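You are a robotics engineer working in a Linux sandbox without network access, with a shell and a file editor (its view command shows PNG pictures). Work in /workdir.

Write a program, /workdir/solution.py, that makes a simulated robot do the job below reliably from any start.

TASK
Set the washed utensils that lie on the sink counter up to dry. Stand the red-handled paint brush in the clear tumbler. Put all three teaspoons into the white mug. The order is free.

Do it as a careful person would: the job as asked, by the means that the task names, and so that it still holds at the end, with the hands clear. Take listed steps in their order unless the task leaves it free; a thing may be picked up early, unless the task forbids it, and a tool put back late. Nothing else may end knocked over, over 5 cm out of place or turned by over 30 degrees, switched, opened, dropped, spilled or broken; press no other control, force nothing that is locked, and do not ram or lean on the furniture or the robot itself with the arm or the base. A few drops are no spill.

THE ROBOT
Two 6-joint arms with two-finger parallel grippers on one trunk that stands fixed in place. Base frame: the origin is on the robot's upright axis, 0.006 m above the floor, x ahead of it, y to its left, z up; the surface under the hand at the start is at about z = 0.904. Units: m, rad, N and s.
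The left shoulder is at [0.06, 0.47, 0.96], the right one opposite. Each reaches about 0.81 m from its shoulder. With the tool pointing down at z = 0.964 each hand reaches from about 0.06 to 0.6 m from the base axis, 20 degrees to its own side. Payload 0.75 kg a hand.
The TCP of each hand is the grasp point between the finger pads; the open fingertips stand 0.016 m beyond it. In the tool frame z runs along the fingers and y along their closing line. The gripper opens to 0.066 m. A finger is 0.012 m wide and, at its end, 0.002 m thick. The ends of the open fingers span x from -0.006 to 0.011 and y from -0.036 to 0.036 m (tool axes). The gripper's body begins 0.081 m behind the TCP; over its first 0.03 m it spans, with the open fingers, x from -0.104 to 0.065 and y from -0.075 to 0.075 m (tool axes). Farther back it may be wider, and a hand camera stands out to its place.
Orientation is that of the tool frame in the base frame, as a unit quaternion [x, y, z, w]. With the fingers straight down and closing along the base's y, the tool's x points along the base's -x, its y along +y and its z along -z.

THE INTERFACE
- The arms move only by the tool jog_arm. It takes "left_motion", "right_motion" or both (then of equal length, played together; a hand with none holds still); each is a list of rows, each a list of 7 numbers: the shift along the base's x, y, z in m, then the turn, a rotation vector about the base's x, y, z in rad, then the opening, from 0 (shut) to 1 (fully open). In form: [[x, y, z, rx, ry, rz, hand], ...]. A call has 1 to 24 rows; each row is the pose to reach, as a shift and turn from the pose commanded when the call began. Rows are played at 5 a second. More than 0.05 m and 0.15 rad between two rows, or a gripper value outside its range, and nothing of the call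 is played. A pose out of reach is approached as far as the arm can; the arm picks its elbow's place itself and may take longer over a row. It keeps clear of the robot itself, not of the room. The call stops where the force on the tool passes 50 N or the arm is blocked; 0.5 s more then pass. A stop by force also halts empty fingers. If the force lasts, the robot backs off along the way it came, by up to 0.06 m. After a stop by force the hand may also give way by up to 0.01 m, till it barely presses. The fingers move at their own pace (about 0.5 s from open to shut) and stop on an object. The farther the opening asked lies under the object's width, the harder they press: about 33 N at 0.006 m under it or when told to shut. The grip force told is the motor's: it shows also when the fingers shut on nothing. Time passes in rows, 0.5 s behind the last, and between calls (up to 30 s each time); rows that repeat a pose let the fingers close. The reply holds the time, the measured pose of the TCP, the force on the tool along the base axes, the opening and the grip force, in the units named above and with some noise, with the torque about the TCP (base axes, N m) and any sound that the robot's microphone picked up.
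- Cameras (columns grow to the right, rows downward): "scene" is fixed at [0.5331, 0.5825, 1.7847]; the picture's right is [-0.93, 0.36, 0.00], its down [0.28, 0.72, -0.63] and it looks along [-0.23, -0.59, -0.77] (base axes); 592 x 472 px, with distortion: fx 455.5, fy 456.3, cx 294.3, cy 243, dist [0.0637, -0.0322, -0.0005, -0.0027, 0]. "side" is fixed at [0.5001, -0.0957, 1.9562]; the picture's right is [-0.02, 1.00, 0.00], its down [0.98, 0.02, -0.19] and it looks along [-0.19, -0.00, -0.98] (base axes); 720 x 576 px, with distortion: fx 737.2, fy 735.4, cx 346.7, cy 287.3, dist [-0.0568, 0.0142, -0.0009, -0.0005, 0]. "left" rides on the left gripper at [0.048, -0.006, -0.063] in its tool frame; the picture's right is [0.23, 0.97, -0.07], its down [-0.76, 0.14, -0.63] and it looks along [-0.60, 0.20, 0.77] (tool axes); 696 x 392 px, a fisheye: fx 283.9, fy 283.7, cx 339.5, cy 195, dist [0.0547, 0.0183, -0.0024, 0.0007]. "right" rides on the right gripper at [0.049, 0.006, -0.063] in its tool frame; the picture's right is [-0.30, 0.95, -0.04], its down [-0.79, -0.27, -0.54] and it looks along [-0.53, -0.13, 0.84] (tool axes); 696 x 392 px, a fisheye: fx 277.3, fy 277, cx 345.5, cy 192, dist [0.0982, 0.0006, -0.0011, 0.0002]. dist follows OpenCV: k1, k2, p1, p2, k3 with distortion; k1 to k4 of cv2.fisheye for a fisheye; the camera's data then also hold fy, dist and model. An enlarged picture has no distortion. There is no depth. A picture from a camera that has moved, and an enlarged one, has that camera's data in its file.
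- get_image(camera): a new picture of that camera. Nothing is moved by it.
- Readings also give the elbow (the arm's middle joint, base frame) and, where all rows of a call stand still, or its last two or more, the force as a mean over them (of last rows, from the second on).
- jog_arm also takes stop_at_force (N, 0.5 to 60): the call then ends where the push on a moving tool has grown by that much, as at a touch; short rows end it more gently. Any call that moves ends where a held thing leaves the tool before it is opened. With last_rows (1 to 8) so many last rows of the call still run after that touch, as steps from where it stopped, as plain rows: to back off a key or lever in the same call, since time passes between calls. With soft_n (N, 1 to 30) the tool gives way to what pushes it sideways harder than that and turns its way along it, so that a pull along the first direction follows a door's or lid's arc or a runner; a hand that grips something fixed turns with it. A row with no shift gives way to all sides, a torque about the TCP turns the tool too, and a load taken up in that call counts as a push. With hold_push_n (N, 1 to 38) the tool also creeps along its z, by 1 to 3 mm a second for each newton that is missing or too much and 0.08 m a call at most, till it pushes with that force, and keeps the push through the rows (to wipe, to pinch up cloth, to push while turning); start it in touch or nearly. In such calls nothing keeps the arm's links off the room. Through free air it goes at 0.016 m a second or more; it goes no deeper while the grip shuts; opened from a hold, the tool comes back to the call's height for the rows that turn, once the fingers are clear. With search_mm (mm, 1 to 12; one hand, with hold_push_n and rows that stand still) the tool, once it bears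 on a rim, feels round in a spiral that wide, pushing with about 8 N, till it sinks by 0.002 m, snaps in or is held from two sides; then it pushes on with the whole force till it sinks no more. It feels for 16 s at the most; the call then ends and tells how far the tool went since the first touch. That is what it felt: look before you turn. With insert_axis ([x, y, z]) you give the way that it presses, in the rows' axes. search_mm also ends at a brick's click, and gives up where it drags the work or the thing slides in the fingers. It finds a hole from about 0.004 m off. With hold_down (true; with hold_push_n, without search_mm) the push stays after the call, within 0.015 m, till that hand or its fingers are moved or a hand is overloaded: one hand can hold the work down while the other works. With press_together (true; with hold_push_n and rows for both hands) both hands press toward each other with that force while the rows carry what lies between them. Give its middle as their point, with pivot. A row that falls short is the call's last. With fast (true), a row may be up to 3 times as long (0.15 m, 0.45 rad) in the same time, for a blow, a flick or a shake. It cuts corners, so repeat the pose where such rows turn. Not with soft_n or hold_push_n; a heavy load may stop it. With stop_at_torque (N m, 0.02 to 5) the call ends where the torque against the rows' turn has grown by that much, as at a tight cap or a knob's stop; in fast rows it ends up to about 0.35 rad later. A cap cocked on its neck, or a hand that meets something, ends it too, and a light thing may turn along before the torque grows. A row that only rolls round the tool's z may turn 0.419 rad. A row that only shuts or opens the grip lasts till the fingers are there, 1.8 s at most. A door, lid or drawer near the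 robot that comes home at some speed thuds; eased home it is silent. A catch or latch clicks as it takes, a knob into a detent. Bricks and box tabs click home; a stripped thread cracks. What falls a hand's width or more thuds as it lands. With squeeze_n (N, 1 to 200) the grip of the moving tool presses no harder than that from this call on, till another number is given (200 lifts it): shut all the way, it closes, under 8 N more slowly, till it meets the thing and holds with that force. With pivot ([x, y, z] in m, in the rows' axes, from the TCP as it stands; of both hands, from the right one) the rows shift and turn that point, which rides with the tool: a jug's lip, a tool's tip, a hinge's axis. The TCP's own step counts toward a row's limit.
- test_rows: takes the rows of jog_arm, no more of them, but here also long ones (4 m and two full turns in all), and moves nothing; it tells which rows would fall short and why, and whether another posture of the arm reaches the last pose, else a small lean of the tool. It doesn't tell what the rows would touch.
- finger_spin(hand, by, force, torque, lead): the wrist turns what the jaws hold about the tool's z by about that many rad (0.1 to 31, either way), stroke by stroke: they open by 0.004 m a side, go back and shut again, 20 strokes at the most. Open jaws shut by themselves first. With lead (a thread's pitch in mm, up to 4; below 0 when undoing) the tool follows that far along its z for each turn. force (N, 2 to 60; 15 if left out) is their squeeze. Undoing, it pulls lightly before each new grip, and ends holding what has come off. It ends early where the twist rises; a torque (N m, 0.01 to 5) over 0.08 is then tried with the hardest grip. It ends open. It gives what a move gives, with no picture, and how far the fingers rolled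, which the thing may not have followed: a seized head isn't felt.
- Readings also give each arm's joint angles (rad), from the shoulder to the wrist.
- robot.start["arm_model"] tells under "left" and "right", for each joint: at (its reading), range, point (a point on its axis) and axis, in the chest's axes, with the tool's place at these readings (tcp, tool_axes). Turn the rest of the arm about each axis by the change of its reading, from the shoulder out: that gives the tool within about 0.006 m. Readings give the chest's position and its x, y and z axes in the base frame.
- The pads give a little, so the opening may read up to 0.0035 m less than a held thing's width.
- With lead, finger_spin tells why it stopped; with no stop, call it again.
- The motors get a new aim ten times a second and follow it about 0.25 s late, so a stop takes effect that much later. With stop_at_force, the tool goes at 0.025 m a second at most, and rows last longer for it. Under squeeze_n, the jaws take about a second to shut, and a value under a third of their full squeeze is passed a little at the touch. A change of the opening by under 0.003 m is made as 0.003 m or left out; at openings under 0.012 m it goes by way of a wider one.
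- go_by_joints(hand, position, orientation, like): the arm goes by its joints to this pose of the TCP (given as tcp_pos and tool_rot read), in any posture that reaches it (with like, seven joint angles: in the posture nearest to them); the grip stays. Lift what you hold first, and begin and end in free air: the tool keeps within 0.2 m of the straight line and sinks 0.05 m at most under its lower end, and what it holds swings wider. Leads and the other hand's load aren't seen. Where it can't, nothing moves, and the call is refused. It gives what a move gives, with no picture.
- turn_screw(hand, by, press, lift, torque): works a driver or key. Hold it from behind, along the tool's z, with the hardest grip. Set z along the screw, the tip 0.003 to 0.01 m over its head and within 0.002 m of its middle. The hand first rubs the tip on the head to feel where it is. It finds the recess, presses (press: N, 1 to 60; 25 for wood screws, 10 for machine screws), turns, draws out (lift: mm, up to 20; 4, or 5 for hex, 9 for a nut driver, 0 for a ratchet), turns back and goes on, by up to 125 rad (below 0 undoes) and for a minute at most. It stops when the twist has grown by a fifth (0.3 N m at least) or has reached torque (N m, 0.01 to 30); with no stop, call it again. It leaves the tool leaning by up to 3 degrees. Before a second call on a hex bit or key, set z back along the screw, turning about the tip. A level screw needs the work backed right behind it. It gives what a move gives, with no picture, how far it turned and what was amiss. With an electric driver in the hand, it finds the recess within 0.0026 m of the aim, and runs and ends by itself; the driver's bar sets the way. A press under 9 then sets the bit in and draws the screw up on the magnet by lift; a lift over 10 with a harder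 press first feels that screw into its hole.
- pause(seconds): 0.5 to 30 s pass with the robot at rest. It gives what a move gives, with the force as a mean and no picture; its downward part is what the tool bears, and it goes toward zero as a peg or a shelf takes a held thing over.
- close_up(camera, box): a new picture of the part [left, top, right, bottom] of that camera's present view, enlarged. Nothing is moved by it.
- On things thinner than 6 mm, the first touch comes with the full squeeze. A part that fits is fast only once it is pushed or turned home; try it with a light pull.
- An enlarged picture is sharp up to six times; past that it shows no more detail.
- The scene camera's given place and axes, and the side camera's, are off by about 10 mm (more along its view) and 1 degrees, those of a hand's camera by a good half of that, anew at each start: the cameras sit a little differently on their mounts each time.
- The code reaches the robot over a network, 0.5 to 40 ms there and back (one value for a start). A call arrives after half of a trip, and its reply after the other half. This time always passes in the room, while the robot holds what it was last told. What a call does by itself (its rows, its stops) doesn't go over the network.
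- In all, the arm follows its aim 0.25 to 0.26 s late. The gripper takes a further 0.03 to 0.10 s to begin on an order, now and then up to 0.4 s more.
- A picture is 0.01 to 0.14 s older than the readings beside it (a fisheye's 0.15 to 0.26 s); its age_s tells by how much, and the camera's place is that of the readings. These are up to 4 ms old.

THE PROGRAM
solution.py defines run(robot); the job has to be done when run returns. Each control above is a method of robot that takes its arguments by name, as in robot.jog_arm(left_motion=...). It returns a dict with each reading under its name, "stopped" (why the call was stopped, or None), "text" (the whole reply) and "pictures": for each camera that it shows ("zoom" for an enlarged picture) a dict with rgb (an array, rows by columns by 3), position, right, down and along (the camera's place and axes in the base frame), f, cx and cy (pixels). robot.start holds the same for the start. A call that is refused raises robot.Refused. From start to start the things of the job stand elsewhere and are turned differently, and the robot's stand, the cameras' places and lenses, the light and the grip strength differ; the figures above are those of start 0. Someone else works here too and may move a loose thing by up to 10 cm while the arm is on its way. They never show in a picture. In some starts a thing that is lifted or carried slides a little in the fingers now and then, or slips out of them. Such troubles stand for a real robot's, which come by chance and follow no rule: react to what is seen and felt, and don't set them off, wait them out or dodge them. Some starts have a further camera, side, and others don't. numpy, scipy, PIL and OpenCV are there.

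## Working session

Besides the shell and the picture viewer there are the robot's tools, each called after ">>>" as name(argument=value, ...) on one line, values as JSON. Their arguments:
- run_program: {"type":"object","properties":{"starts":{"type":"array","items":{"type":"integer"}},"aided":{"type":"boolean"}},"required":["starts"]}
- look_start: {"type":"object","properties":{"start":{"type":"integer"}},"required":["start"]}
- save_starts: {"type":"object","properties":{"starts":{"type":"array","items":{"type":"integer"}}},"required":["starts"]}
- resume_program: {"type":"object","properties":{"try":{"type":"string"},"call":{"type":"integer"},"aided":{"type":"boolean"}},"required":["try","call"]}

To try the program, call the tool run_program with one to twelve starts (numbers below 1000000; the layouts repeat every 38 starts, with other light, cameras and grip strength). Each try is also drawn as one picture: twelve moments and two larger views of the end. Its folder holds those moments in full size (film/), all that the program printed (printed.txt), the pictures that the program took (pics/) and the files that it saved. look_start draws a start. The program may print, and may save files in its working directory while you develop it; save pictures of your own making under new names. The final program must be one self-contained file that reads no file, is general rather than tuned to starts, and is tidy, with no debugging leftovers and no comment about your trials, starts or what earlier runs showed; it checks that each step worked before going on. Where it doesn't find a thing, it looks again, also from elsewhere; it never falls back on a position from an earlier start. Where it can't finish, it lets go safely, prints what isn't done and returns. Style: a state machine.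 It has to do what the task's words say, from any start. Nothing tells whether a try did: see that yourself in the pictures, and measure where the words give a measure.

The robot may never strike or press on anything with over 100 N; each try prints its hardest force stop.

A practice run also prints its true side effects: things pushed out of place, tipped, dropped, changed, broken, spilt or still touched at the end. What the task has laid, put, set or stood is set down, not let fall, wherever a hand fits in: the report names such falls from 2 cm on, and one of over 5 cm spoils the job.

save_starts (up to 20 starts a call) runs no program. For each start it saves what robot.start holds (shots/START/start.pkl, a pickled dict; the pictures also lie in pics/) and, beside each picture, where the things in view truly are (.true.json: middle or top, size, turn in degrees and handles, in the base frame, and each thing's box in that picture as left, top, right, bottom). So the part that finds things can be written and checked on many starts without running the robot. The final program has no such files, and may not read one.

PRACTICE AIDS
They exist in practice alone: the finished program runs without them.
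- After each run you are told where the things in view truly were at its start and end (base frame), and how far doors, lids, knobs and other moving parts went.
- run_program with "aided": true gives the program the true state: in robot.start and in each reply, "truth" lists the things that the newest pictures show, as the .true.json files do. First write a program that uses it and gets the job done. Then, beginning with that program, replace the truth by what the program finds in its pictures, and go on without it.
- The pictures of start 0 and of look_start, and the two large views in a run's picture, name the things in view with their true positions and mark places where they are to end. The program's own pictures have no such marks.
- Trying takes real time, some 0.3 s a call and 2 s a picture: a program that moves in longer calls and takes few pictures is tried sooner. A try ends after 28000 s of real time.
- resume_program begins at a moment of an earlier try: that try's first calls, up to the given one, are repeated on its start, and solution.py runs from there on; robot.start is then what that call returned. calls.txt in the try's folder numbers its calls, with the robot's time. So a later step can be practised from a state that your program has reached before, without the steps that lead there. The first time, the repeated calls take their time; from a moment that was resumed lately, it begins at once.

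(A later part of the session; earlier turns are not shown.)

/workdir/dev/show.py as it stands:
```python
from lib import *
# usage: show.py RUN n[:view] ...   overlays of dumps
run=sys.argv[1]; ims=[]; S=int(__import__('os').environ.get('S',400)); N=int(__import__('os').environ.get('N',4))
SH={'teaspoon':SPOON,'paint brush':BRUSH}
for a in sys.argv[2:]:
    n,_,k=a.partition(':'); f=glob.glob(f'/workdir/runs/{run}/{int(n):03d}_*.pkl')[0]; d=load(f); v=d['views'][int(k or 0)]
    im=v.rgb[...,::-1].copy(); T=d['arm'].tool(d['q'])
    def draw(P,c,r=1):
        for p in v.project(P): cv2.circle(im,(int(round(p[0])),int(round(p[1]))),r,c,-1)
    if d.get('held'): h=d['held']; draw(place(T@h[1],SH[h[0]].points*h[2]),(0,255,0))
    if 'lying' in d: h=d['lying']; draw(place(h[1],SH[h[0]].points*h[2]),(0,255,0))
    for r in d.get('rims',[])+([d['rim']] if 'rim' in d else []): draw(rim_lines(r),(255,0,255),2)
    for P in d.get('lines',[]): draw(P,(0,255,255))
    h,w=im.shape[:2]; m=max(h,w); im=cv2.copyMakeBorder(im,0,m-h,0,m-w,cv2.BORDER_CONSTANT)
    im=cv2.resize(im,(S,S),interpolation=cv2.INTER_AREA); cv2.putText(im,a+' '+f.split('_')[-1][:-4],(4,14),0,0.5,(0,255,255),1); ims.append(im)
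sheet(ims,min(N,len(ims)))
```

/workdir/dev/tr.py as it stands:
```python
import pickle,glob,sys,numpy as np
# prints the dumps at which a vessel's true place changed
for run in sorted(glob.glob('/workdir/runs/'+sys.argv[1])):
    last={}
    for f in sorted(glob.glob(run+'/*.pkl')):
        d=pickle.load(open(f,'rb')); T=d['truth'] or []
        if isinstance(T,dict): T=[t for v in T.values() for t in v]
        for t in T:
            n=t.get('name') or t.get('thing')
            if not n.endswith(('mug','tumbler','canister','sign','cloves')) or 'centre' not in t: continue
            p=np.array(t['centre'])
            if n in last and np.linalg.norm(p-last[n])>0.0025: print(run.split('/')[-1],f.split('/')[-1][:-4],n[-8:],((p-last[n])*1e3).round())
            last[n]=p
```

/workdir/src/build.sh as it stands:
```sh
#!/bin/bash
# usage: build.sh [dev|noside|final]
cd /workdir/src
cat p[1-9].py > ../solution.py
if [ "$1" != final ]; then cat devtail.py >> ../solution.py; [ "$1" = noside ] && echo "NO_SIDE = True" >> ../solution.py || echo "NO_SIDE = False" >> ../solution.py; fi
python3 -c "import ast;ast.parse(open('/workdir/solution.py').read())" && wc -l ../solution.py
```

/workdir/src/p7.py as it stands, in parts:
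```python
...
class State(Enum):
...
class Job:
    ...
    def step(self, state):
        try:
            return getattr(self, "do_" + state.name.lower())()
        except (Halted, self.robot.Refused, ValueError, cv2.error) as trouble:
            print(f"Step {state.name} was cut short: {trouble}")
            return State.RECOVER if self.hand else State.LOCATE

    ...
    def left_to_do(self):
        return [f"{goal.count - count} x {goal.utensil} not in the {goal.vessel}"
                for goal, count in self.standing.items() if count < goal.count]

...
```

View /tmp/b.jpg

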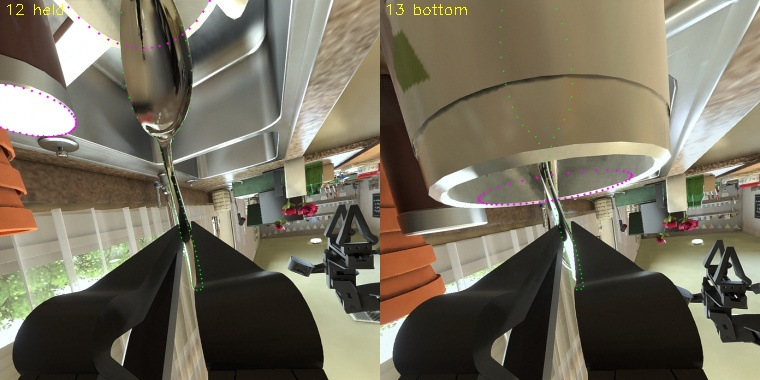

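```bash
cd /workdir/dev && python3 tr.py '01[4568]_*' | grep bottom | while read r d n1 n2 rest; do n=$((10#${d%%_*})); echo "$r $d $n1 $n2 $rest :: $(grep "bottom $n " ../runs/$r/log.txt | cut -c7-) :: $(grep -B12 "bottom $n " ../runs/$r/log.txt | grep ' held ' | cut -c7-) $(grep -B30 "bottom $n " ../runs/$r/log.txt | grep ' carry ' | tail -1| cut -c7-)"; done; echo; grep -h ' bottom ' ../runs/01[68]_*/log.txt | sed 's/.*\[//; s/\]//' | awk '{print $3}' | sort -n | uniq -c | tr '\n' ';'; S=330 N=4 python3 show.py 018_start29 12:1 13:1 12:2 13:2; cp /tmp/a.jpg /tmp/b.jpg;  S=330 N=4 python3 show.py 018_start31 14:1 15:1 14:2 15:2; python3 -c "
import cv2,numpy as np; cv2.imwrite('/tmp/a.jpg',np.vstack([cv2.imread('/tmp/b.jpg'),cv2.imread('/tmp/a.jpg')]))"
```

```text
014_start1 036_bottom tumbler [-5. 0.  0.] :: bottom 36 0.049 [-1.  0.  3.] :: held 34 0.60 open 49.0 tip [ 3. -2.  7.] roll 1
held 35 0.56 open 49.0 tip [ 1. -1. -1.] roll 5 carry (0.1, array([ 0.462, -0.   ,  0.887]))
014_start1 036_bottom canister [ 6. -4.  0.] :: bottom 36 0.049 [-1.  0.  3.] :: held 34 0.60 open 49.0 tip [ 3. -2.  7.] roll 1
held 35 0.56 open 49.0 tip [ 1. -1. -1.] roll 5 carry (0.1, array([ 0.462, -0.   ,  0.887]))
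014_start8 013_bottom pped mug [-1.  4.  0.] :: bottom 13 0.0059 [-1.  0. -4.] :: held 11 0.70 open 5.9 tip [-2. -0.  1.] roll -5
held 12 0.64 open 5.9 tip [-1.  1.  6.] roll -5 carry (1.4, array([-0.148,  0.256, -0.955]))
015_start10 019_bottom pped mug [-2. -3.  0.] :: bottom 19 0.0059 [-2. -1.  5.] :: held 18 0.75 open 5.9 tip [ 0. -0.  1.] roll -0 carry (0.6, array([-0.198, -0.22 , -0.955]))
015_start14 021_bottom pped mug [-10.  14.   0.] :: bottom 21 0.0064 [ 0. -1.  1.] :: held 19 0.69 open 6.4 tip [ 1. -2. -3.] roll -1
held 20 0.73 open 6.4 tip [-1.  1.  1.] roll 4 carry (0.5, array([-0.148,  0.256, -0.955]))
016_start22 015_bottom pped mug [ 1. 16.  0.] :: bottom 15 0.0017 [ 0. -1. -3.] :: held 13 0.77 open 6.3 tip [ 3.  3. -1.] roll -16
held 14 0.74 open 6.3 tip [1. 1. 2.] roll -14 carry (0.5, array([-0.091,  0.281, -0.955]))
016_start23 021_bottom pped mug [0. 7. 0.] :: bottom 21 0.002 [ 1.  0. -2.] :: held 19 0.71 open 6.0 tip [-1.  5.  1.] roll -27
held 20 0.76 open 6.0 tip [0. 1. 1.] roll -24 carry (1.0, array([-0.291,  0.323, -0.9  ]))
018_start0 015_bottom pped mug [3. 0. 0.] :: bottom 15 0.0064 [ 0. -0.  1.] :: held 13 0.81 open 6.4 tip [ 0. -1. -1.] roll 1
held 14 0.73 open 6.4 tip [ 1.  0. -2.] roll 1 carry (0.8, array([-0.289, -0.061, -0.955]))
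018_start27 019_bottom pped mug [ 3. -7.  0.] :: bottom 19 0.0056 [ 0. -0.  1.] :: held 17 0.77 open 5.6 tip [-1.  0. -1.] roll 3
held 18 0.66 open 5.6 tip [ 0. -1.  1.] roll -1 carry (0.5, array([-0.031,  0.294, -0.955]))
018_start29 013_bottom pped mug [ -9. -16.   0.] :: bottom 13 0.0059 [-1. -1. 10.] :: held 12 0.76 open 6.3 tip [-1. -0. -0.] roll -14 carry (0.7, array([-0.148, -0.256, -0.955]))
018_start31 015_bottom pped mug [-7. 12.  0.] :: bottom 15 0.0065 [ 0. -1.  0.] :: held 13 0.75 open 6.1 tip [-1.  1. -1.] roll -8
held 14 0.77 open 6.5 tip [-0.  0.  2.] roll -4 carry (0.7, array([-0.198,  0.22 , -0.955]))
018_start34 028_bottom pped mug [-4. -1.  0.] :: bottom 28 0.0019 [-0. -0.  1.] :: held 26 0.83 open 6.2 tip [-1.  3.  2.] roll -21
held 27 0.71 open 5.9 tip [ 0.  1. -3.] roll -21 carry (1.0, array([-0.091, -0.281, -0.955]))
018_start34 033_bottom pped mug [ -4. -11.   0.] :: bottom 33 0.0065 [ 0. -1.  5.] :: held 31 0.78 open 6.7 tip [ 3.  1. -3.] roll -12
held 32 0.83 open 6.7 tip [ 1. -0.  3.] roll -15 carry (0.3, array([-0.045, -0.433, -0.9  ]))
018_start37 027_bottom tumbler [0. 6. 0.] :: bottom 27 0.0469 [-0.  0. -0.] :: held 25 0.70 open 46.9 tip [-3. -5. 14.] roll 5
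held 26 0.68 open 46.9 tip [-2. -2.  5.] roll 3 carry (0.2, array([ 0.143, -0.439,  0.887]))

      4 -3.;      6 -2.;      9 -1.;     12 -0.;      9 0.;     17 1.;      7 2.;      3 3.;      1 4.;      5 5.;      1 6.;      3 7.;      1 9.;      1 10.;      1 14.;
```

View /tmp/a.jpg

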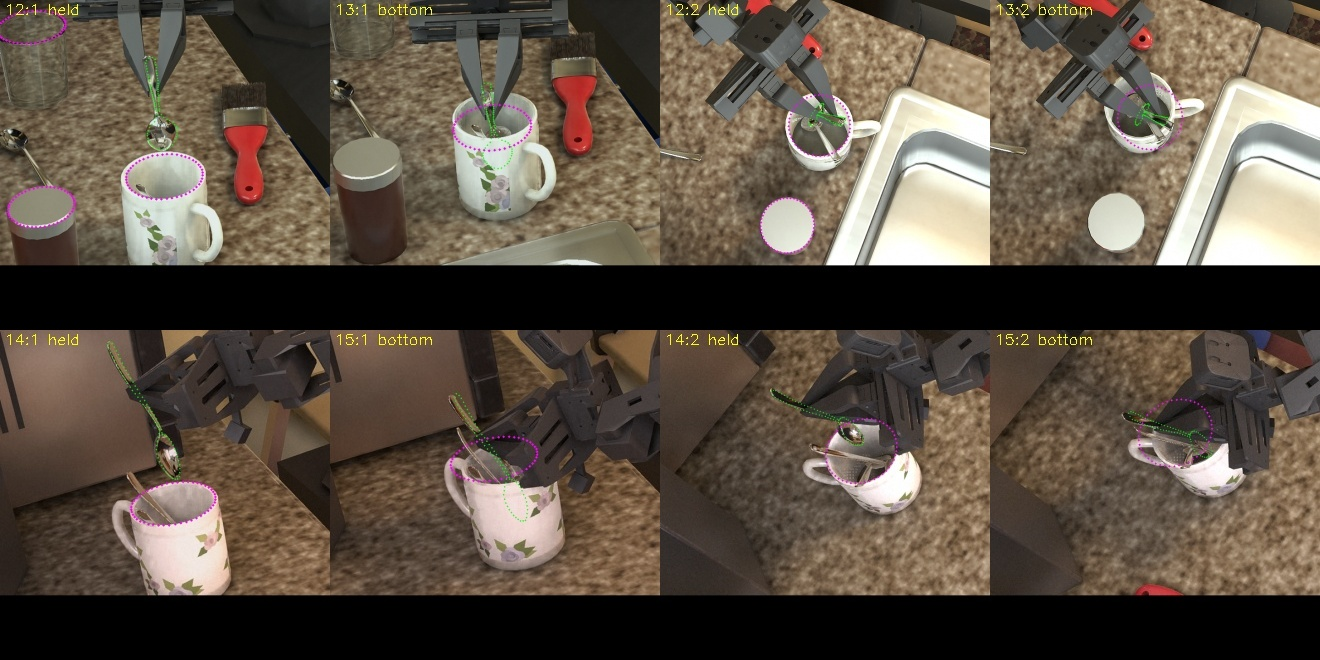

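```bash
cd /workdir && grep -c "LET_GO" src/p7.py && grep -n "0.95 if" src/p4.py | head -2 && cat >> dev/flip.py <<'E'
    j.missed_at, j.set_downs, state = [], 0, State.CHOOSE; _SEQ.clear()
    for _ in range(110):
        state = j.step(state)
        if state is State.FINISH: break
    j.step(State.FINISH); print(j.left_to_do())
    print(' '.join(_SEQ).replace('cho app gra car aim ins rel sur', 'IN').replace('cho app gra set', 'MOVE'))
E
src/build.sh dev && cat dev/flip.py >> solution.py && tail -12 solution.py | cut -c1-120
```

```text
2
252:            if min(apart, default=1) > 0.01 and rating > (0.95 if len(spoons) < expected else 1.17):
1711 ../solution.py
                log('turned', P[i, 2, 2:]); used.append(P[i, :2, 3]); hand.set_fingers(0.03, 2); j.held = None
                hand.glide(frame(0.04 * UP) @ hand.tool, SLOW); break
        else:
            j.regrasp = None; j.do_set_down(); used.append(hand.tool[:2, 3])
        j.do_survey()
        print(len(j.scene.lying), [(t['tilt'], round(t['foot_top_z'][1] - t['foot_top_z'][0], 3)) for t in j.robot.truth
    j.missed_at, j.set_downs, state = [], 0, State.CHOOSE; _SEQ.clear()
    for _ in range(110):
        state = j.step(state)
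        if state is State.FINISH: break
    j.step(State.FINISH); print(j.left_to_do())
    print(' '.join(_SEQ).replace('cho app gra car aim ins rel sur', 'IN').replace('cho app gra set', 'MOVE'))
```

>>> run_program(starts=[13,24,25,9,12,36], aided=true)

```text
start 13: the simulator could not run this start; take another

start 24: the simulator could not run this start; take another

start 25: the simulator could not run this start; take another

start 9: the simulator could not run this start; take another

start 12: the simulator could not run this start; take another

start 36: the simulator could not run this start; take another
```

```bash
cd /workdir; df -h /workdir /tmp | cat; du -sh runs; ls runs | tail -8; ls runs/019* 2>/dev/null | head; free -m; ps aux --sort=-%cpu | head -5 | cut -c1-150; python3 -c "import solution; print('imports')"
```

```text
Filesystem      Size  Used Avail Use% Mounted on
/dev/vda        252G   11G   71G  13% /
/dev/vda        252G   11G   71G  13% /
8.4G	runs
018_start28
018_start29
018_start31
018_start32
018_start33
018_start34
018_start36
018_start37
               total        used        free      shared  buff/cache   available
Mem:            3983         317        3722          13         135        3665
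Swap:              0           0           0
USER       PID %CPU %MEM    VSZ   RSS TTY      STAT START   TIME COMMAND
root      1915  0.3  0.0      0     0 ?        I    11:24   1:31 [kdamond.0]
root         1  0.2  0.3  65304 13216 ?        S<Ll 02:33   3:00 /process_api --firecracker-init --addr 0.0.0.0:2024 --max-ws-buffer-size 32768 --bloc
root      6584  0.0  0.0      0     0 ?        I    18:15   0:01 [kworker/0:1-virtio_vsock]
imports
```

>>> run_program(starts=[51,63,47], aided=true)

```text
start 51: the program ran to its end; ended at 540 s after 343 calls; force stops 0; side effects: none; picture: runs/020_start51/film.png
truly, at the start (base frame, m): teaspoon middle [0.429, -0.21, 0.926], turned -74.0 degrees; transfer-wrapped mug middle [0.414, -0.37, 0.966], turned 13.0 degrees; teaspoon middle [0.35, -0.1, 0.926], turned 64.0 degrees; teaspoon middle [0.612, -0.259, 0.926], turned -76.0 degrees; paint brush middle [0.495, -0.22, 0.927], turned -86.0 degrees; tumbler middle [0.507, -0.04, 0.963], turned 91.0 degrees; tall steel canister lid middle [0.618, -0.471, 1.205], turned 167.0 degrees; paper towel roll middle [0.461, -0.648, 1.34], turned -178.0 degrees; tall steel canister middle [0.618, -0.471, 1.067], turned 167.0 degrees; tap spout middle [0.706, 0.56, 1.191], turned to 0.0 degrees (shut 0.0, open 60.0)
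truly, at the end (base frame, m): teaspoon middle [0.39, -0.448, 0.98], turned -176.0 degrees; transfer-wrapped mug middle [0.397, -0.435, 0.966], turned 13.0 degrees; teaspoon middle [0.397, -0.432, 0.986], turned 165.0 degrees; teaspoon middle [0.378, -0.447, 0.981], turned 112.0 degrees; paint brush middle [0.537, -0.02, 1.018], turned 35.0 degrees; tumbler middle [0.508, -0.039, 0.963], turned 91.0 degrees; tall steel canister lid middle [0.618, -0.471, 1.205], turned 167.0 degrees; paper towel roll middle [0.461, -0.648, 1.34], turned -178.0 degrees; tall steel canister middle [0.618, -0.471, 1.067], turned 167.0 degrees; tap spout middle [0.706, 0.56, 1.191], turned to 0.0 degrees (shut 0.0, open 60.0); silk rose sprig middle [0.235, 0.948, 1.057], turned -88.0 degrees
truly, parts that move: tap spout turns from 0 (shut) to 60 (open) degrees: 0 at the start, 0 to 0 on the way, 0 at the end; spoon drawer slides from 0 (shut) to 351 (open) mm: 59 at the start, 59 to 59 on the way, 59 at the end; microwave door turns from 0 (shut) to 100 (open) degrees: 0 at the start, 0 to 0 on the way, 0 at the end; microwave turntable turns from 0 (shut) to 90 (open) degrees: 0 at the start, 0 to 0 on the way, 0 at the end
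4 [(176, 0.022), (13, 0.021), (0, 0.014)]
[]
IN MOVE IN IN IN cho fin

start 63: the program ran to its end; ended at 744 s after 472 calls; force stops 0; side effects: none; picture: runs/020_start63/film.png
truly, at the start (base frame, m): teaspoon middle [0.338, -0.091, 0.924], turned -101.0 degrees; transfer-wrapped mug middle [0.456, -0.319, 0.964], turned 165.0 degrees; teaspoon middle [0.516, -0.163, 0.924], turned 96.0 degrees; teaspoon middle [0.571, -0.241, 0.924], turned -73.0 degrees; paint brush middle [0.436, -0.147, 0.925], turned -78.0 degrees; tumbler middle [0.527, 0.001, 0.962], turned -172.0 degrees; tall steel canister lid middle [0.623, -0.428, 1.201], turned 149.0 degrees; paper towel roll middle [0.42, -0.611, 1.35], turned 176.0 degrees; tall steel canister middle [0.623, -0.428, 1.064], turned 149.0 degrees; microwave door middle [0.346, -0.725, 1.068], turned to 0.0 degrees (shut 0.0, open 100.0)
truly, at the end (base frame, m): teaspoon middle [0.475, -0.334, 0.98], turned 108.0 degrees; transfer-wrapped mug middle [0.456, -0.319, 0.964], turned 165.0 degrees; teaspoon middle [0.476, -0.329, 0.98], turned 109.0 degrees; teaspoon middle [0.483, -0.335, 0.982], turned 115.0 degrees; paint brush middle [0.558, 0.017, 1.018], turned 29.0 degrees; tumbler middle [0.527, 0.001, 0.962], turned -172.0 degrees; tall steel canister lid middle [0.623, -0.428, 1.201], turned 149.0 degrees; paper towel roll middle [0.42, -0.611, 1.35], turned 176.0 degrees; tall steel canister middle [0.623, -0.428, 1.064], turned 149.0 degrees
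truly, parts that move: microwave door turns from 0 (shut) to 100 (open) degrees: 0 at the start, 0 to 0 on the way, 0 at the end; spoon drawer slides from 0 (shut) to 351 (open) mm: 52.9 at the start, 52.9 to 52.9 on the way, 52.9 at the end; microwave turntable turns from 0 (shut) to 90 (open) degrees: 0 at the start, 0 to 0 on the way, 0 at the end
4 [(18, 0.023), (0, 0.015), (0, 0.015)]
4 [(18, 0.023), (18, 0.023), (0, 0.015)]
3 [(18, 0.023), (18, 0.023), (176, 0.023)]
Step CARRY was cut short: stopped in row 5 (right hand): the held thing left the tool; the commanded pose is now the measured one
[]
cho app gra car rec sur car aim rec sur IN MOVE cho app gra car aim car aim ins rel sur MOVE IN cho app gra car aim car aim ins rel sur cho fin

start 47: the program ran to its end; ended at 550 s after 362 calls; force stops 0; side effects: none; picture: runs/020_start47/film.png
truly, at the start (base frame, m): teaspoon middle [0.475, -0.133, 0.911], turned -93.0 degrees; transfer-wrapped mug middle [0.49, 0.053, 0.951], turned -18.0 degrees; teaspoon middle [0.539, -0.193, 0.911], turned 117.0 degrees; teaspoon middle [0.625, -0.137, 0.911], turned -77.0 degrees; paint brush middle [0.416, -0.137, 0.912], turned -93.0 degrees; tumbler middle [0.523, -0.304, 0.949], turned 7.0 degrees; tall steel canister lid middle [0.694, -0.386, 1.184], turned 136.0 degrees
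truly, at the end (base frame, m): teaspoon middle [0.487, 0.066, 0.967], turned -130.0 degrees; transfer-wrapped mug middle [0.49, 0.053, 0.951], turned -18.0 degrees; teaspoon middle [0.489, 0.053, 0.968], turned -139.0 degrees; teaspoon middle [0.471, 0.075, 0.968], turned -144.0 degrees; paint brush middle [0.555, -0.294, 1.005], turned 15.0 degrees; tumbler middle [0.522, -0.304, 0.949], turned 7.0 degrees; tall steel canister lid middle [0.694, -0.386, 1.184], turned 136.0 degrees; jar of cloves middle [0.607, 0.008, 0.949], turned 132.0 degrees
truly, parts that move: spoon drawer slides from 0 (shut) to 351 (open) mm: 0 at the start, 0 to 0 on the way, 0 at the end; microwave door turns from 0 (shut) to 100 (open) degrees: 0 at the start, 0 to 0 on the way, 0 at the end; microwave turntable turns from 0 (shut) to 90 (open) degrees: 0 at the start, 0 to 0 on the way, 0 at the end
4 [(0, 0.015), (0, 0.015), (155, 0.039)]
4 [(0, 0.015), (176, 0.023), (155, 0.039)]
3 [(176, 0.023), (176, 0.023), (155, 0.039)]
[]
IN IN cho app gra car aim car aim ins rel sur MOVE set IN cho fin
```

```bash
cd /workdir/dev && python3 tr.py '020_*' | head; cd .. && rm -rf runs/00[1-6]_* && src/build.sh noside
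```

```text
020_start51 005_hover pped mug [-17. -65.   0.]
1711 ../solution.py
```

>>> run_program(starts=[38,39,40,41,42,45,46,57,64,73], aided=true)

```text
start 38: the program ran to its end; ended at 618 s after 435 calls; force stops 2, the hardest at 61 N; side effects: none; picture: runs/021_start38/film.png
truly, at the start (base frame, m): teaspoon middle [0.373, -0.113, 0.911], turned -108.0 degrees; transfer-wrapped mug middle [0.421, 0.075, 0.951], turned 128.0 degrees; teaspoon middle [0.432, -0.105, 0.911], turned -95.0 degrees; teaspoon middle [0.31, -0.02, 0.911], turned 93.0 degrees; paint brush middle [0.518, -0.153, 0.912], turned 51.0 degrees; tumbler middle [0.443, -0.298, 0.947], turned 165.0 degrees; tall steel canister lid middle [0.644, -0.364, 1.18], turned 163.0 degrees; paper towel roll middle [0.388, -0.546, 1.344], turned -180.0 degrees; chalkboard sign middle [0.666, -0.154, 1.067], turned -105.0 degrees; tall steel canister middle [0.644, -0.364, 1.047], turned 163.0 degrees; tap spout middle [0.678, 0.653, 1.176], turned to 0.0 degrees (shut 0.0, open 60.0)
truly, at the end (base frame, m): teaspoon middle [0.416, 0.073, 0.967], turned -11.0 degrees; transfer-wrapped mug middle [0.414, 0.081, 0.951], turned 128.0 degrees; teaspoon middle [0.44, 0.078, 0.971], turned -71.0 degrees; teaspoon middle [0.422, 0.083, 0.968], turned -135.0 degrees; paint brush middle [0.509, -0.16, 0.912], turned 50.0 degrees; tumbler middle [0.443, -0.298, 0.947], turned 165.0 degrees; jar of cloves middle [0.545, 0.093, 0.95], turned -150.0 degrees; chalkboard sign middle [0.666, -0.154, 1.067], turned -105.0 degrees; terracotta pot middle [0.694, 0.052, 1.029], turned -179.0 degrees; terracotta pot middle [0.694, 0.052, 0.988], turned -179.0 degrees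; terracotta pot middle [0.694, 0.052, 0.948], turned -179.0 degrees; tall steel canister lid middle [0.644, -0.364, 1.18], turned 163.0 degrees; spoon drawer middle [0.422, -0.146, 0.749], slid to 0.0 (shut 0.0, open 0.351); tall steel canister middle [0.644, -0.364, 1.047], turned 163.0 degrees; tap spout middle [0.678, 0.653, 1.176], turned to 0.0 degrees (shut 0.0, open 60.0)
truly, parts that move: tap spout turns from 0 (shut) to 60 (open) degrees: 0 at the start, 0 to 0 on the way, 0 at the end; spoon drawer slides from 0 (shut) to 351 (open) mm: 0 at the start, 0 to 0 on the way, 0 at the end; microwave door turns from 0 (shut) to 100 (open) degrees: 0 at the start, 0 to 0 on the way, 0 at the end; microwave time dial turns from 0 (shut) to 330 (open) degrees: 0 at the start, 0 to 0 on the way, 0 at the end; microwave stop button slides from 0 (shut) to 2 (open) mm: -0 at the start, -0 to -0 on the way, -0 at the end; microwave turntable turns from 0 (shut) to 90 (open) degrees: 0 at the start, 0 to 0 on the way, 0 at the end; little fan switch turns from -22 (shut) to 22 (open) degrees: -22 at the start, -22 to -22 on the way, -22 at the end; microwave start button slides from 0 (shut) to 2 (open) mm: -0 at the start, -0 to -0 on the way, -0 at the end
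reach
Step RECOVER was cut short: out of reach
Step SURVEY was cut short: out of reach
Step RECOVER was cut short: out of reach
Step RECOVER was cut short: out of reach
Step SURVEY was cut short: out of reach
Step RECOVER was cut short: out of reach
Step SURVEY was cut short: out of reach
Step RECOVER was cut short: out of reach
Step RECOVER was cut short: out of reach
Step SURVEY was cut short: out of reach
Step SURVEY was cut short: out of reach
Step SURVEY was cut short: out of reach
Step SURVEY was cut short: out of reach
Step SURVEY was cut short: out of reach
Step SURVEY was cut short: out of reach
Step SURVEY was cut short: out of reach
Step RECOVER was cut short: out of reach
Step SURVEY was cut short: out of reach
Step SURVEY was cut short: out of reach
Step SURVEY was cut short: out of reach
Step SURVEY was cut short: out of reach
Step RECOVER was cut short: out of reach
Step RECOVER was cut short: out of reach
Step SURVEY was cut short: out of reach
Step SURVEY was cut short: out of reach
Step SURVEY was cut short: out of reach
Step SURVEY was cut short: out of reach
Step SURVEY was cut short: out of reach
Step SURVEY was cut short: out of reach
Step SURVEY was cut short: out of reach
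Step SURVEY was cut short: out of reach
Step SURVEY was cut short: out of reach
Step RECOVER was cut short: out of reach
Step SURVEY was cut short: out of reach
Step RECOVER was cut short: out of reach
Step SURVEY was cut short: out of reach
Step SURVEY was cut short: out of reach
Step SURVEY was cut short: out of reach
Step SURVEY was cut short: out of reach
Step SURVEY was cut short: out of reach
Step SURVEY was cut short: out of reach
Step SURVEY was cut short: out of reach
Step SURVEY was cut short: out of reach
Step SURVEY was cut short: out of reach
Step SURVEY was cut short: out of reach
Step SURVEY was cut short: out of reach
Step SURVEY was cut short: out of reach
Step FINISH was cut short: out of reach
Not done: 1 x teaspoon not in the mug; 1 x paint brush not in the tumbler
loc sur rec sur rec sur rec sur cho app gra rec sur IN IN cho app gra car aim car aim ins rel sur cho app gra rec sur rec rec rec rec sur rec rec rec sur rec rec sur rec rec rec sur rec sur rec sur rec sur rec sur rec sur rec sur rec rec sur rec sur rec sur rec sur rec rec rec sur rec sur rec sur rec sur rec sur rec sur rec sur rec sur rec sur rec rec sur rec rec sur rec sur rec sur rec sur rec sur rec sur rec sur rec sur rec sur rec sur rec sur rec sur rec fin
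real time 1015 cpu 118

start 39: the program ran to its end; ended at 805 s after 472 calls; force stops 0; side effects: none; picture: runs/021_start39/film.png
truly, at the start (base frame, m): teaspoon middle [0.514, -0.042, 0.922], turned -75.0 degrees; transfer-wrapped mug middle [0.573, 0.099, 0.962], turned 26.0 degrees; teaspoon middle [0.587, -0.114, 0.922], turned -82.0 degrees; teaspoon middle [0.693, -0.098, 0.922], turned 94.0 degrees; paint brush middle [0.476, -0.157, 0.924], turned 103.0 degrees; tumbler middle [0.61, -0.297, 0.96], turned -165.0 degrees
truly, at the end (base frame, m): teaspoon middle [0.553, 0.071, 0.981], turned 26.0 degrees; transfer-wrapped mug middle [0.572, 0.099, 0.962], turned 26.0 degrees; teaspoon middle [0.567, 0.096, 0.98], turned -149.0 degrees; teaspoon middle [0.552, 0.084, 0.978], turned 76.0 degrees; paint brush middle [0.636, -0.271, 1.018], turned 44.0 degrees; tumbler middle [0.611, -0.296, 0.96], turned -165.0 degrees
truly, parts that move: spoon drawer slides from 0 (shut) to 351 (open) mm: 67 at the start, 67 to 67 on the way, 67 at the end; microwave door turns from 0 (shut) to 100 (open) degrees: 0 at the start, 0 to 0 on the way, 0 at the end
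Done.
loc sur MOVE sur MOVE cho app gra car set cho app gra car set cho app gra car set cho app gra car set cho app gra car set IN MOVE cho app gra car set set sur IN MOVE sur cho app gra car aim car aim ins rel sur IN cho fin
real time 1632 cpu 243

start 40: the program ran to its end; ended at 466 s after 258 calls; force stops 1, the hardest at 50 N; side effects: none; picture: runs/021_start40/film.png
truly, at the start (base frame, m): teaspoon middle [0.442, -0.118, 0.917], turned -82.0 degrees; transfer-wrapped mug middle [0.506, -0.255, 0.957], turned 152.0 degrees; teaspoon middle [0.507, -0.125, 0.917], turned -104.0 degrees; teaspoon middle [0.581, -0.097, 0.917], turned -110.0 degrees; paint brush middle [0.389, -0.109, 0.918], turned -93.0 degrees; tumbler middle [0.471, 0.002, 0.955], turned -88.0 degrees; paper towel roll middle [0.439, -0.557, 1.344], turned 177.0 degrees; tall steel canister lid middle [0.696, -0.387, 1.197], turned -153.0 degrees
truly, at the end (base frame, m): teaspoon middle [0.515, -0.259, 0.971], turned 112.0 degrees; transfer-wrapped mug middle [0.498, -0.243, 0.957], turned 151.0 degrees; teaspoon middle [0.524, -0.256, 0.972], turned -158.0 degrees; teaspoon middle [0.508, -0.266, 0.974], turned 111.0 degrees; paint brush middle [0.493, 0.03, 1.012], turned 50.0 degrees; tumbler middle [0.471, 0.002, 0.955], turned -88.0 degrees; paper towel roll middle [0.439, -0.557, 1.344], turned 177.0 degrees
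truly, parts that move: microwave door turns from 0 (shut) to 100 (open) degrees: 0 at the start, 0 to 0 on the way, 0 at the end; microwave time dial turns from 0 (shut) to 330 (open) degrees: 0 at the start, 0 to 0 on the way, 0 at the end; microwave stop button slides from 0 (shut) to 2 (open) mm: -0 at the start, -0 to -0 on the way, -0 at the end; microwave start button slides from 0 (shut) to 2 (open) mm: -0 at the start, -0 to -0 on the way, -0 at the end; microwave turntable turns from 0 (shut) to 90 (open) degrees: 0 at the start, 0 to 0 on the way, 0 at the end; spoon drawer slides from 0 (shut) to 351 (open) mm: 0 at the start, 0 to 0 on the way, 0 at the end
Step SURVEY was cut short: stopped in row 19 (right hand): the force on the tool passed its limit at 50 N (the readings are from after the stop); the commanded pose is now the measured one
Done.
loc sur rec sur MOVE cho app gra car aim car aim ins rel sur MOVE cho app gra car aim car aim ins rel sur cho app gra car aim car aim ins rel sur IN cho fin
real time 881 cpu 119

start 41: the program ran to its end; ended at 389 s after 195 calls; force stops 0; side effects: none; picture: runs/021_start41/film.png
truly, at the start (base frame, m): teaspoon middle [0.447, 0.647, 0.908], turned -58.0 degrees; transfer-wrapped mug middle [0.638, 0.493, 0.948], turned -7.0 degrees; teaspoon middle [0.449, 0.741, 0.908], turned 115.0 degrees; teaspoon middle [0.537, 0.705, 0.908], turned -39.0 degrees; paint brush middle [0.42, 0.538, 0.91], turned -44.0 degrees; tumbler middle [0.312, 0.722, 0.946], turned 27.0 degrees
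truly, at the end (base frame, m): teaspoon middle [0.609, 0.483, 0.965], turned 106.0 degrees; transfer-wrapped mug middle [0.638, 0.493, 0.948], turned -7.0 degrees; teaspoon middle [0.628, 0.489, 0.964], turned -170.0 degrees; teaspoon middle [0.621, 0.49, 0.964], turned 90.0 degrees; paint brush middle [0.337, 0.735, 1.003], turned 28.0 degrees; tumbler middle [0.306, 0.718, 0.946], turned 27.0 degrees
truly, parts that move: spoon drawer slides from 0 (shut) to 351 (open) mm: 0 at the start, 0 to 0 on the way, 0 at the end; microwave door turns from 0 (shut) to 100 (open) degrees: 0 at the start, 0 to 0 on the way, 0 at the end
Done.
loc sur IN IN IN IN cho fin
real time 673 cpu 96

start 42: the program ran to its end; ended at 469 s after 266 calls; force stops 0; side effects: none; picture: runs/021_start42/film.png
truly, at the start (base frame, m): teaspoon middle [0.442, -0.057, 0.927], turned -72.0 degrees; transfer-wrapped mug middle [0.395, 0.144, 0.966], turned 60.0 degrees; teaspoon middle [0.506, -0.095, 0.927], turned -83.0 degrees; teaspoon middle [0.602, -0.182, 0.927], turned 100.0 degrees; paint brush middle [0.358, -0.046, 0.928], turned -100.0 degrees; tumbler middle [0.425, -0.215, 0.965], turned -5.0 degrees; paper towel roll middle [0.453, -0.528, 1.344], turned -179.0 degrees; tall steel canister lid middle [0.667, -0.327, 1.2], turned 146.0 degrees; tall steel canister middle [0.667, -0.327, 1.065], turned 146.0 degrees
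truly, at the end (base frame, m): teaspoon middle [0.389, 0.129, 0.984], turned -101.0 degrees; transfer-wrapped mug middle [0.389, 0.133, 0.966], turned 60.0 degrees; teaspoon middle [0.393, 0.122, 0.983], turned -108.0 degrees; teaspoon middle [0.384, 0.12, 0.982], turned -130.0 degrees; paint brush middle [0.46, -0.208, 1.022], turned 14.0 degrees; tumbler middle [0.425, -0.215, 0.965], turned -5.0 degrees; tall steel canister lid middle [0.667, -0.327, 1.2], turned 146.0 degrees; paper towel roll middle [0.453, -0.528, 1.344], turned -179.0 degrees; tall steel canister middle [0.667, -0.327, 1.065], turned 146.0 degrees
truly, parts that move: spoon drawer slides from 0 (shut) to 351 (open) mm: 0 at the start, 0 to 0 on the way, 0 at the end; microwave door turns from 0 (shut) to 100 (open) degrees: 0 at the start, 0 to 0 on the way, 0 at the end; microwave turntable turns from 0 (shut) to 90 (open) degrees: 0 at the start, 0 to 0 on the way, 0 at the end; little fan switch turns from -22 (shut) to 22 (open) degrees: -22 at the start, -22 to -22 on the way, -22 at the end
Done.
loc sur MOVE IN MOVE IN MOVE IN cho app gra car aim car aim ins rel sur cho fin
real time 862 cpu 102

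start 45: the program ran to its end; ended at 500 s after 287 calls; force stops 0; side effects: none; picture: runs/021_start45/film.png
truly, at the start (base frame, m): teaspoon middle [0.533, -0.171, 0.921], turned -67.0 degrees; transfer-wrapped mug middle [0.572, 0.0, 0.961], turned -94.0 degrees; teaspoon middle [0.599, -0.147, 0.921], turned -91.0 degrees; teaspoon middle [0.427, -0.127, 0.921], turned 108.0 degrees; paint brush middle [0.691, -0.187, 0.922], turned 108.0 degrees; tumbler middle [0.554, -0.357, 0.956], turned -105.0 degrees
truly, at the end (base frame, m): teaspoon middle [0.58, 0.022, 0.976], turned -135.0 degrees; transfer-wrapped mug middle [0.572, 0.0, 0.961], turned -94.0 degrees; teaspoon middle [0.577, 0.022, 0.978], turned 168.0 degrees; teaspoon middle [0.585, 0.024, 0.977], turned 160.0 degrees; paint brush middle [0.704, -0.179, 0.922], turned 110.0 degrees; tumbler middle [0.554, -0.357, 0.956], turned -105.0 degrees
truly, parts that move: spoon drawer slides from 0 (shut) to 351 (open) mm: 0 at the start, 0 to 0 on the way, 0 at the end; microwave door turns from 0 (shut) to 100 (open) degrees: 0 at the start, 0 to 0 on the way, 0 at the end
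Step GRASP was cut short: stopped in row 5 (right hand): the held thing left the tool; the commanded pose is now the measured one
Step GRASP was cut short: stopped in row 2 (right hand): the held thing left the tool; the commanded pose is now the measured one
Not done: 1 x paint brush not in the tumbler
loc sur IN IN MOVE cho app gra car aim car aim ins rel sur cho app gra rec sur cho app gra rec sur cho sur cho sur cho sur cho fin
real time 861 cpu 143

start 46: the program ran to its end; ended at 705 s after 394 calls; force stops 2, the hardest at 50 N; side effects: none; picture: runs/021_start46/film.png
truly, at the start (base frame, m): teaspoon middle [0.495, -0.171, 0.918], turned 106.0 degrees; transfer-wrapped mug middle [0.501, -0.348, 0.958], turned -176.0 degrees; teaspoon middle [0.545, -0.192, 0.918], turned -69.0 degrees; teaspoon middle [0.676, -0.271, 0.918], turned 97.0 degrees; paint brush middle [0.399, -0.231, 0.919], turned -91.0 degrees; tumbler middle [0.467, 0.001, 0.957], turned -74.0 degrees
truly, at the end (base frame, m): teaspoon middle [0.522, -0.347, 0.975], turned 177.0 degrees; transfer-wrapped mug middle [0.501, -0.348, 0.958], turned -176.0 degrees; teaspoon middle [0.529, -0.352, 0.974], turned -164.0 degrees; teaspoon middle [0.521, -0.354, 0.973], turned 96.0 degrees; paint brush middle [0.498, 0.02, 1.015], turned 34.0 degrees; tumbler middle [0.467, 0.001, 0.957], turned -74.0 degrees
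truly, parts that move: spoon drawer slides from 0 (shut) to 351 (open) mm: 59.3 at the start, 59.3 to 59.3 on the way, 59.3 at the end; microwave door turns from 0 (shut) to 100 (open) degrees: 0 at the start, 0 to 0 on the way, 0 at the end
Step GRASP was cut short: stopped in row 4 (right hand): the force on the tool passed its limit at 50 N (the readings are from after the stop); the commanded pose is now the measured one
Step SURVEY was cut short: out of reach
Step GRASP was cut short: stopped in row 3 (right hand): the force on the tool passed its limit at 50 N (the readings are from after the stop); the commanded pose is now the measured one
Step SURVEY was cut short: out of reach
Step SURVEY was cut short: out of reach
Step RECOVER was cut short: out of reach
Step SURVEY was cut short: out of reach
Step RECOVER was cut short: out of reach
Done.
loc sur MOVE cho app gra rec sur rec sur cho app gra car set IN cho app gra rec sur MOVE sur rec sur cho app gra car aim car aim ins rel sur rec rec sur IN rec rec sur MOVE IN cho fin
real time 1880 cpu 203

start 57: the program ran to its end; ended at 433 s after 262 calls; force stops 0; side effects: none; picture: runs/021_start57/film.png
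truly, at the start (base frame, m): teaspoon middle [0.495, -0.101, 0.926], turned -95.0 degrees; transfer-wrapped mug middle [0.544, 0.054, 0.966], turned 36.0 degrees; teaspoon middle [0.573, -0.113, 0.926], turned -92.0 degrees; teaspoon middle [0.614, -0.242, 0.926], turned 85.0 degrees; paint brush middle [0.4, -0.03, 0.927], turned -94.0 degrees; tumbler middle [0.413, -0.293, 0.963], turned -155.0 degrees; tall steel canister lid middle [0.691, -0.352, 1.201], turned 174.0 degrees; tall steel canister middle [0.691, -0.352, 1.065], turned 174.0 degrees
truly, at the end (base frame, m): teaspoon middle [0.536, 0.061, 0.983], turned -164.0 degrees; transfer-wrapped mug middle [0.545, 0.057, 0.966], turned 36.0 degrees; teaspoon middle [0.53, 0.057, 0.982], turned -104.0 degrees; teaspoon middle [0.534, 0.052, 0.981], turned -111.0 degrees; paint brush middle [0.443, -0.27, 1.02], turned 37.0 degrees; tumbler middle [0.415, -0.291, 0.963], turned -155.0 degrees; tall steel canister lid middle [0.691, -0.352, 1.201], turned 174.0 degrees
truly, parts that move: spoon drawer slides from 0 (shut) to 351 (open) mm: 26.2 at the start, 26.2 to 26.2 on the way, 26.2 at the end; microwave door turns from 0 (shut) to 100 (open) degrees: 0 at the start, 0 to 0 on the way, 0 at the end; little fan switch turns from -22 (shut) to 22 (open) degrees: -22 at the start, -22 to -22 on the way, -22 at the end; microwave turntable turns from 0 (shut) to 90 (open) degrees: 0 at the start, 0 to 0 on the way, 0 at the end
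Done.
loc sur MOVE IN MOVE IN MOVE IN cho app gra car aim car aim ins rel sur cho fin
real time 805 cpu 108

start 64: the program ran to its end; ended at 437 s after 254 calls; force stops 0; side effects: none; picture: runs/021_start64/film.png
truly, at the start (base frame, m): teaspoon middle [0.398, -0.134, 0.912], turned -86.0 degrees; transfer-wrapped mug middle [0.472, 0.025, 0.952], turned -26.0 degrees; teaspoon middle [0.477, -0.13, 0.912], turned -89.0 degrees; teaspoon middle [0.594, -0.168, 0.912], turned 104.0 degrees; paint brush middle [0.317, -0.139, 0.912], turned -85.0 degrees; tumbler middle [0.443, -0.289, 0.948], turned 100.0 degrees; tall steel canister lid middle [0.62, -0.373, 1.186], turned 173.0 degrees; tall steel canister middle [0.62, -0.373, 1.051], turned 173.0 degrees; paper towel roll middle [0.437, -0.597, 1.337], turned -179.0 degrees; tap spout middle [0.711, 0.605, 1.177], turned to 0.0 degrees (shut 0.0, open 60.0)
truly, at the end (base frame, m): teaspoon middle [0.47, 0.034, 0.968], turned -129.0 degrees; transfer-wrapped mug middle [0.472, 0.025, 0.952], turned -26.0 degrees; teaspoon middle [0.464, 0.035, 0.967], turned 159.0 degrees; teaspoon middle [0.458, 0.038, 0.967], turned -121.0 degrees; paint brush middle [0.469, -0.268, 1.002], turned 35.0 degrees; tumbler middle [0.443, -0.289, 0.948], turned 99.0 degrees; tall steel canister lid middle [0.62, -0.373, 1.186], turned 173.0 degrees; tall steel canister middle [0.62, -0.373, 1.051], turned 173.0 degrees; paper towel roll middle [0.437, -0.597, 1.337], turned -179.0 degrees; tap spout middle [0.711, 0.605, 1.177], turned to 0.0 degrees (shut 0.0, open 60.0)
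truly, parts that move: tap spout turns from 0 (shut) to 60 (open) degrees: 0 at the start, 0 to 0 on the way, 0 at the end; spoon drawer slides from 0 (shut) to 351 (open) mm: 39.7 at the start, 39.7 to 39.7 on the way, 39.7 at the end; microwave door turns from 0 (shut) to 100 (open) degrees: 0 at the start, 0 to 0 on the way, 0 at the end
Step CARRY was cut short: stopped in row 5 (right hand): the held thing left the tool; the commanded pose is now the measured one
Done.
loc sur IN IN MOVE IN cho app gra car rec sur cho app gra car aim car aim ins rel sur cho fin
real time 765 cpu 107

start 73: the program ran to its end; ended at 455 s after 262 calls; force stops 0; side effects: none; picture: runs/021_start73/film.png
truly, at the start (base frame, m): teaspoon middle [0.362, -0.262, 0.924], turned -101.0 degrees; transfer-wrapped mug middle [0.457, 0.004, 0.964], turned 168.0 degrees; teaspoon middle [0.512, -0.168, 0.924], turned 92.0 degrees; teaspoon middle [0.348, -0.066, 0.924], turned -68.0 degrees; paint brush middle [0.588, -0.201, 0.925], turned 75.0 degrees; tumbler middle [0.494, -0.294, 0.962], turned -5.0 degrees; tall steel canister lid middle [0.658, -0.383, 1.197], turned 160.0 degrees; tap spout middle [0.672, 0.6, 1.19], turned to 0.0 degrees (shut 0.0, open 60.0); tall steel canister middle [0.658, -0.383, 1.062], turned 160.0 degrees; paper towel roll middle [0.506, -0.622, 1.347], turned -174.0 degrees
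truly, at the end (base frame, m): teaspoon middle [0.478, 0.013, 0.98], turned -149.0 degrees; transfer-wrapped mug middle [0.457, 0.004, 0.964], turned 168.0 degrees; teaspoon middle [0.475, 0.01, 0.98], turned -54.0 degrees; teaspoon middle [0.478, 0.006, 0.98], turned -104.0 degrees; paint brush middle [0.526, -0.28, 1.019], turned 24.0 degrees; tumbler middle [0.494, -0.294, 0.962], turned -5.0 degrees; tall steel canister lid middle [0.658, -0.383, 1.197], turned 160.0 degrees; tap spout middle [0.672, 0.6, 1.19], turned to 0.0 degrees (shut 0.0, open 60.0); tall steel canister middle [0.658, -0.383, 1.062], turned 160.0 degrees; paper towel roll middle [0.506, -0.622, 1.347], turned -174.0 degrees
truly, parts that move: tap spout turns from 0 (shut) to 60 (open) degrees: 0 at the start, 0 to 0 on the way, 0 at the end; spoon drawer slides from 0 (shut) to 351 (open) mm: 0 at the start, 0 to 0 on the way, 0 at the end; microwave door turns from 0 (shut) to 100 (open) degrees: 0 at the start, 0 to 0 on the way, 0 at the end; microwave turntable turns from 0 (shut) to 90 (open) degrees: 0 at the start, 0 to 0 on the way, 0 at the end
Done.
loc sur IN IN IN MOVE cho app gra car set IN cho sur cho fin
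real time 802 cpu 109
```

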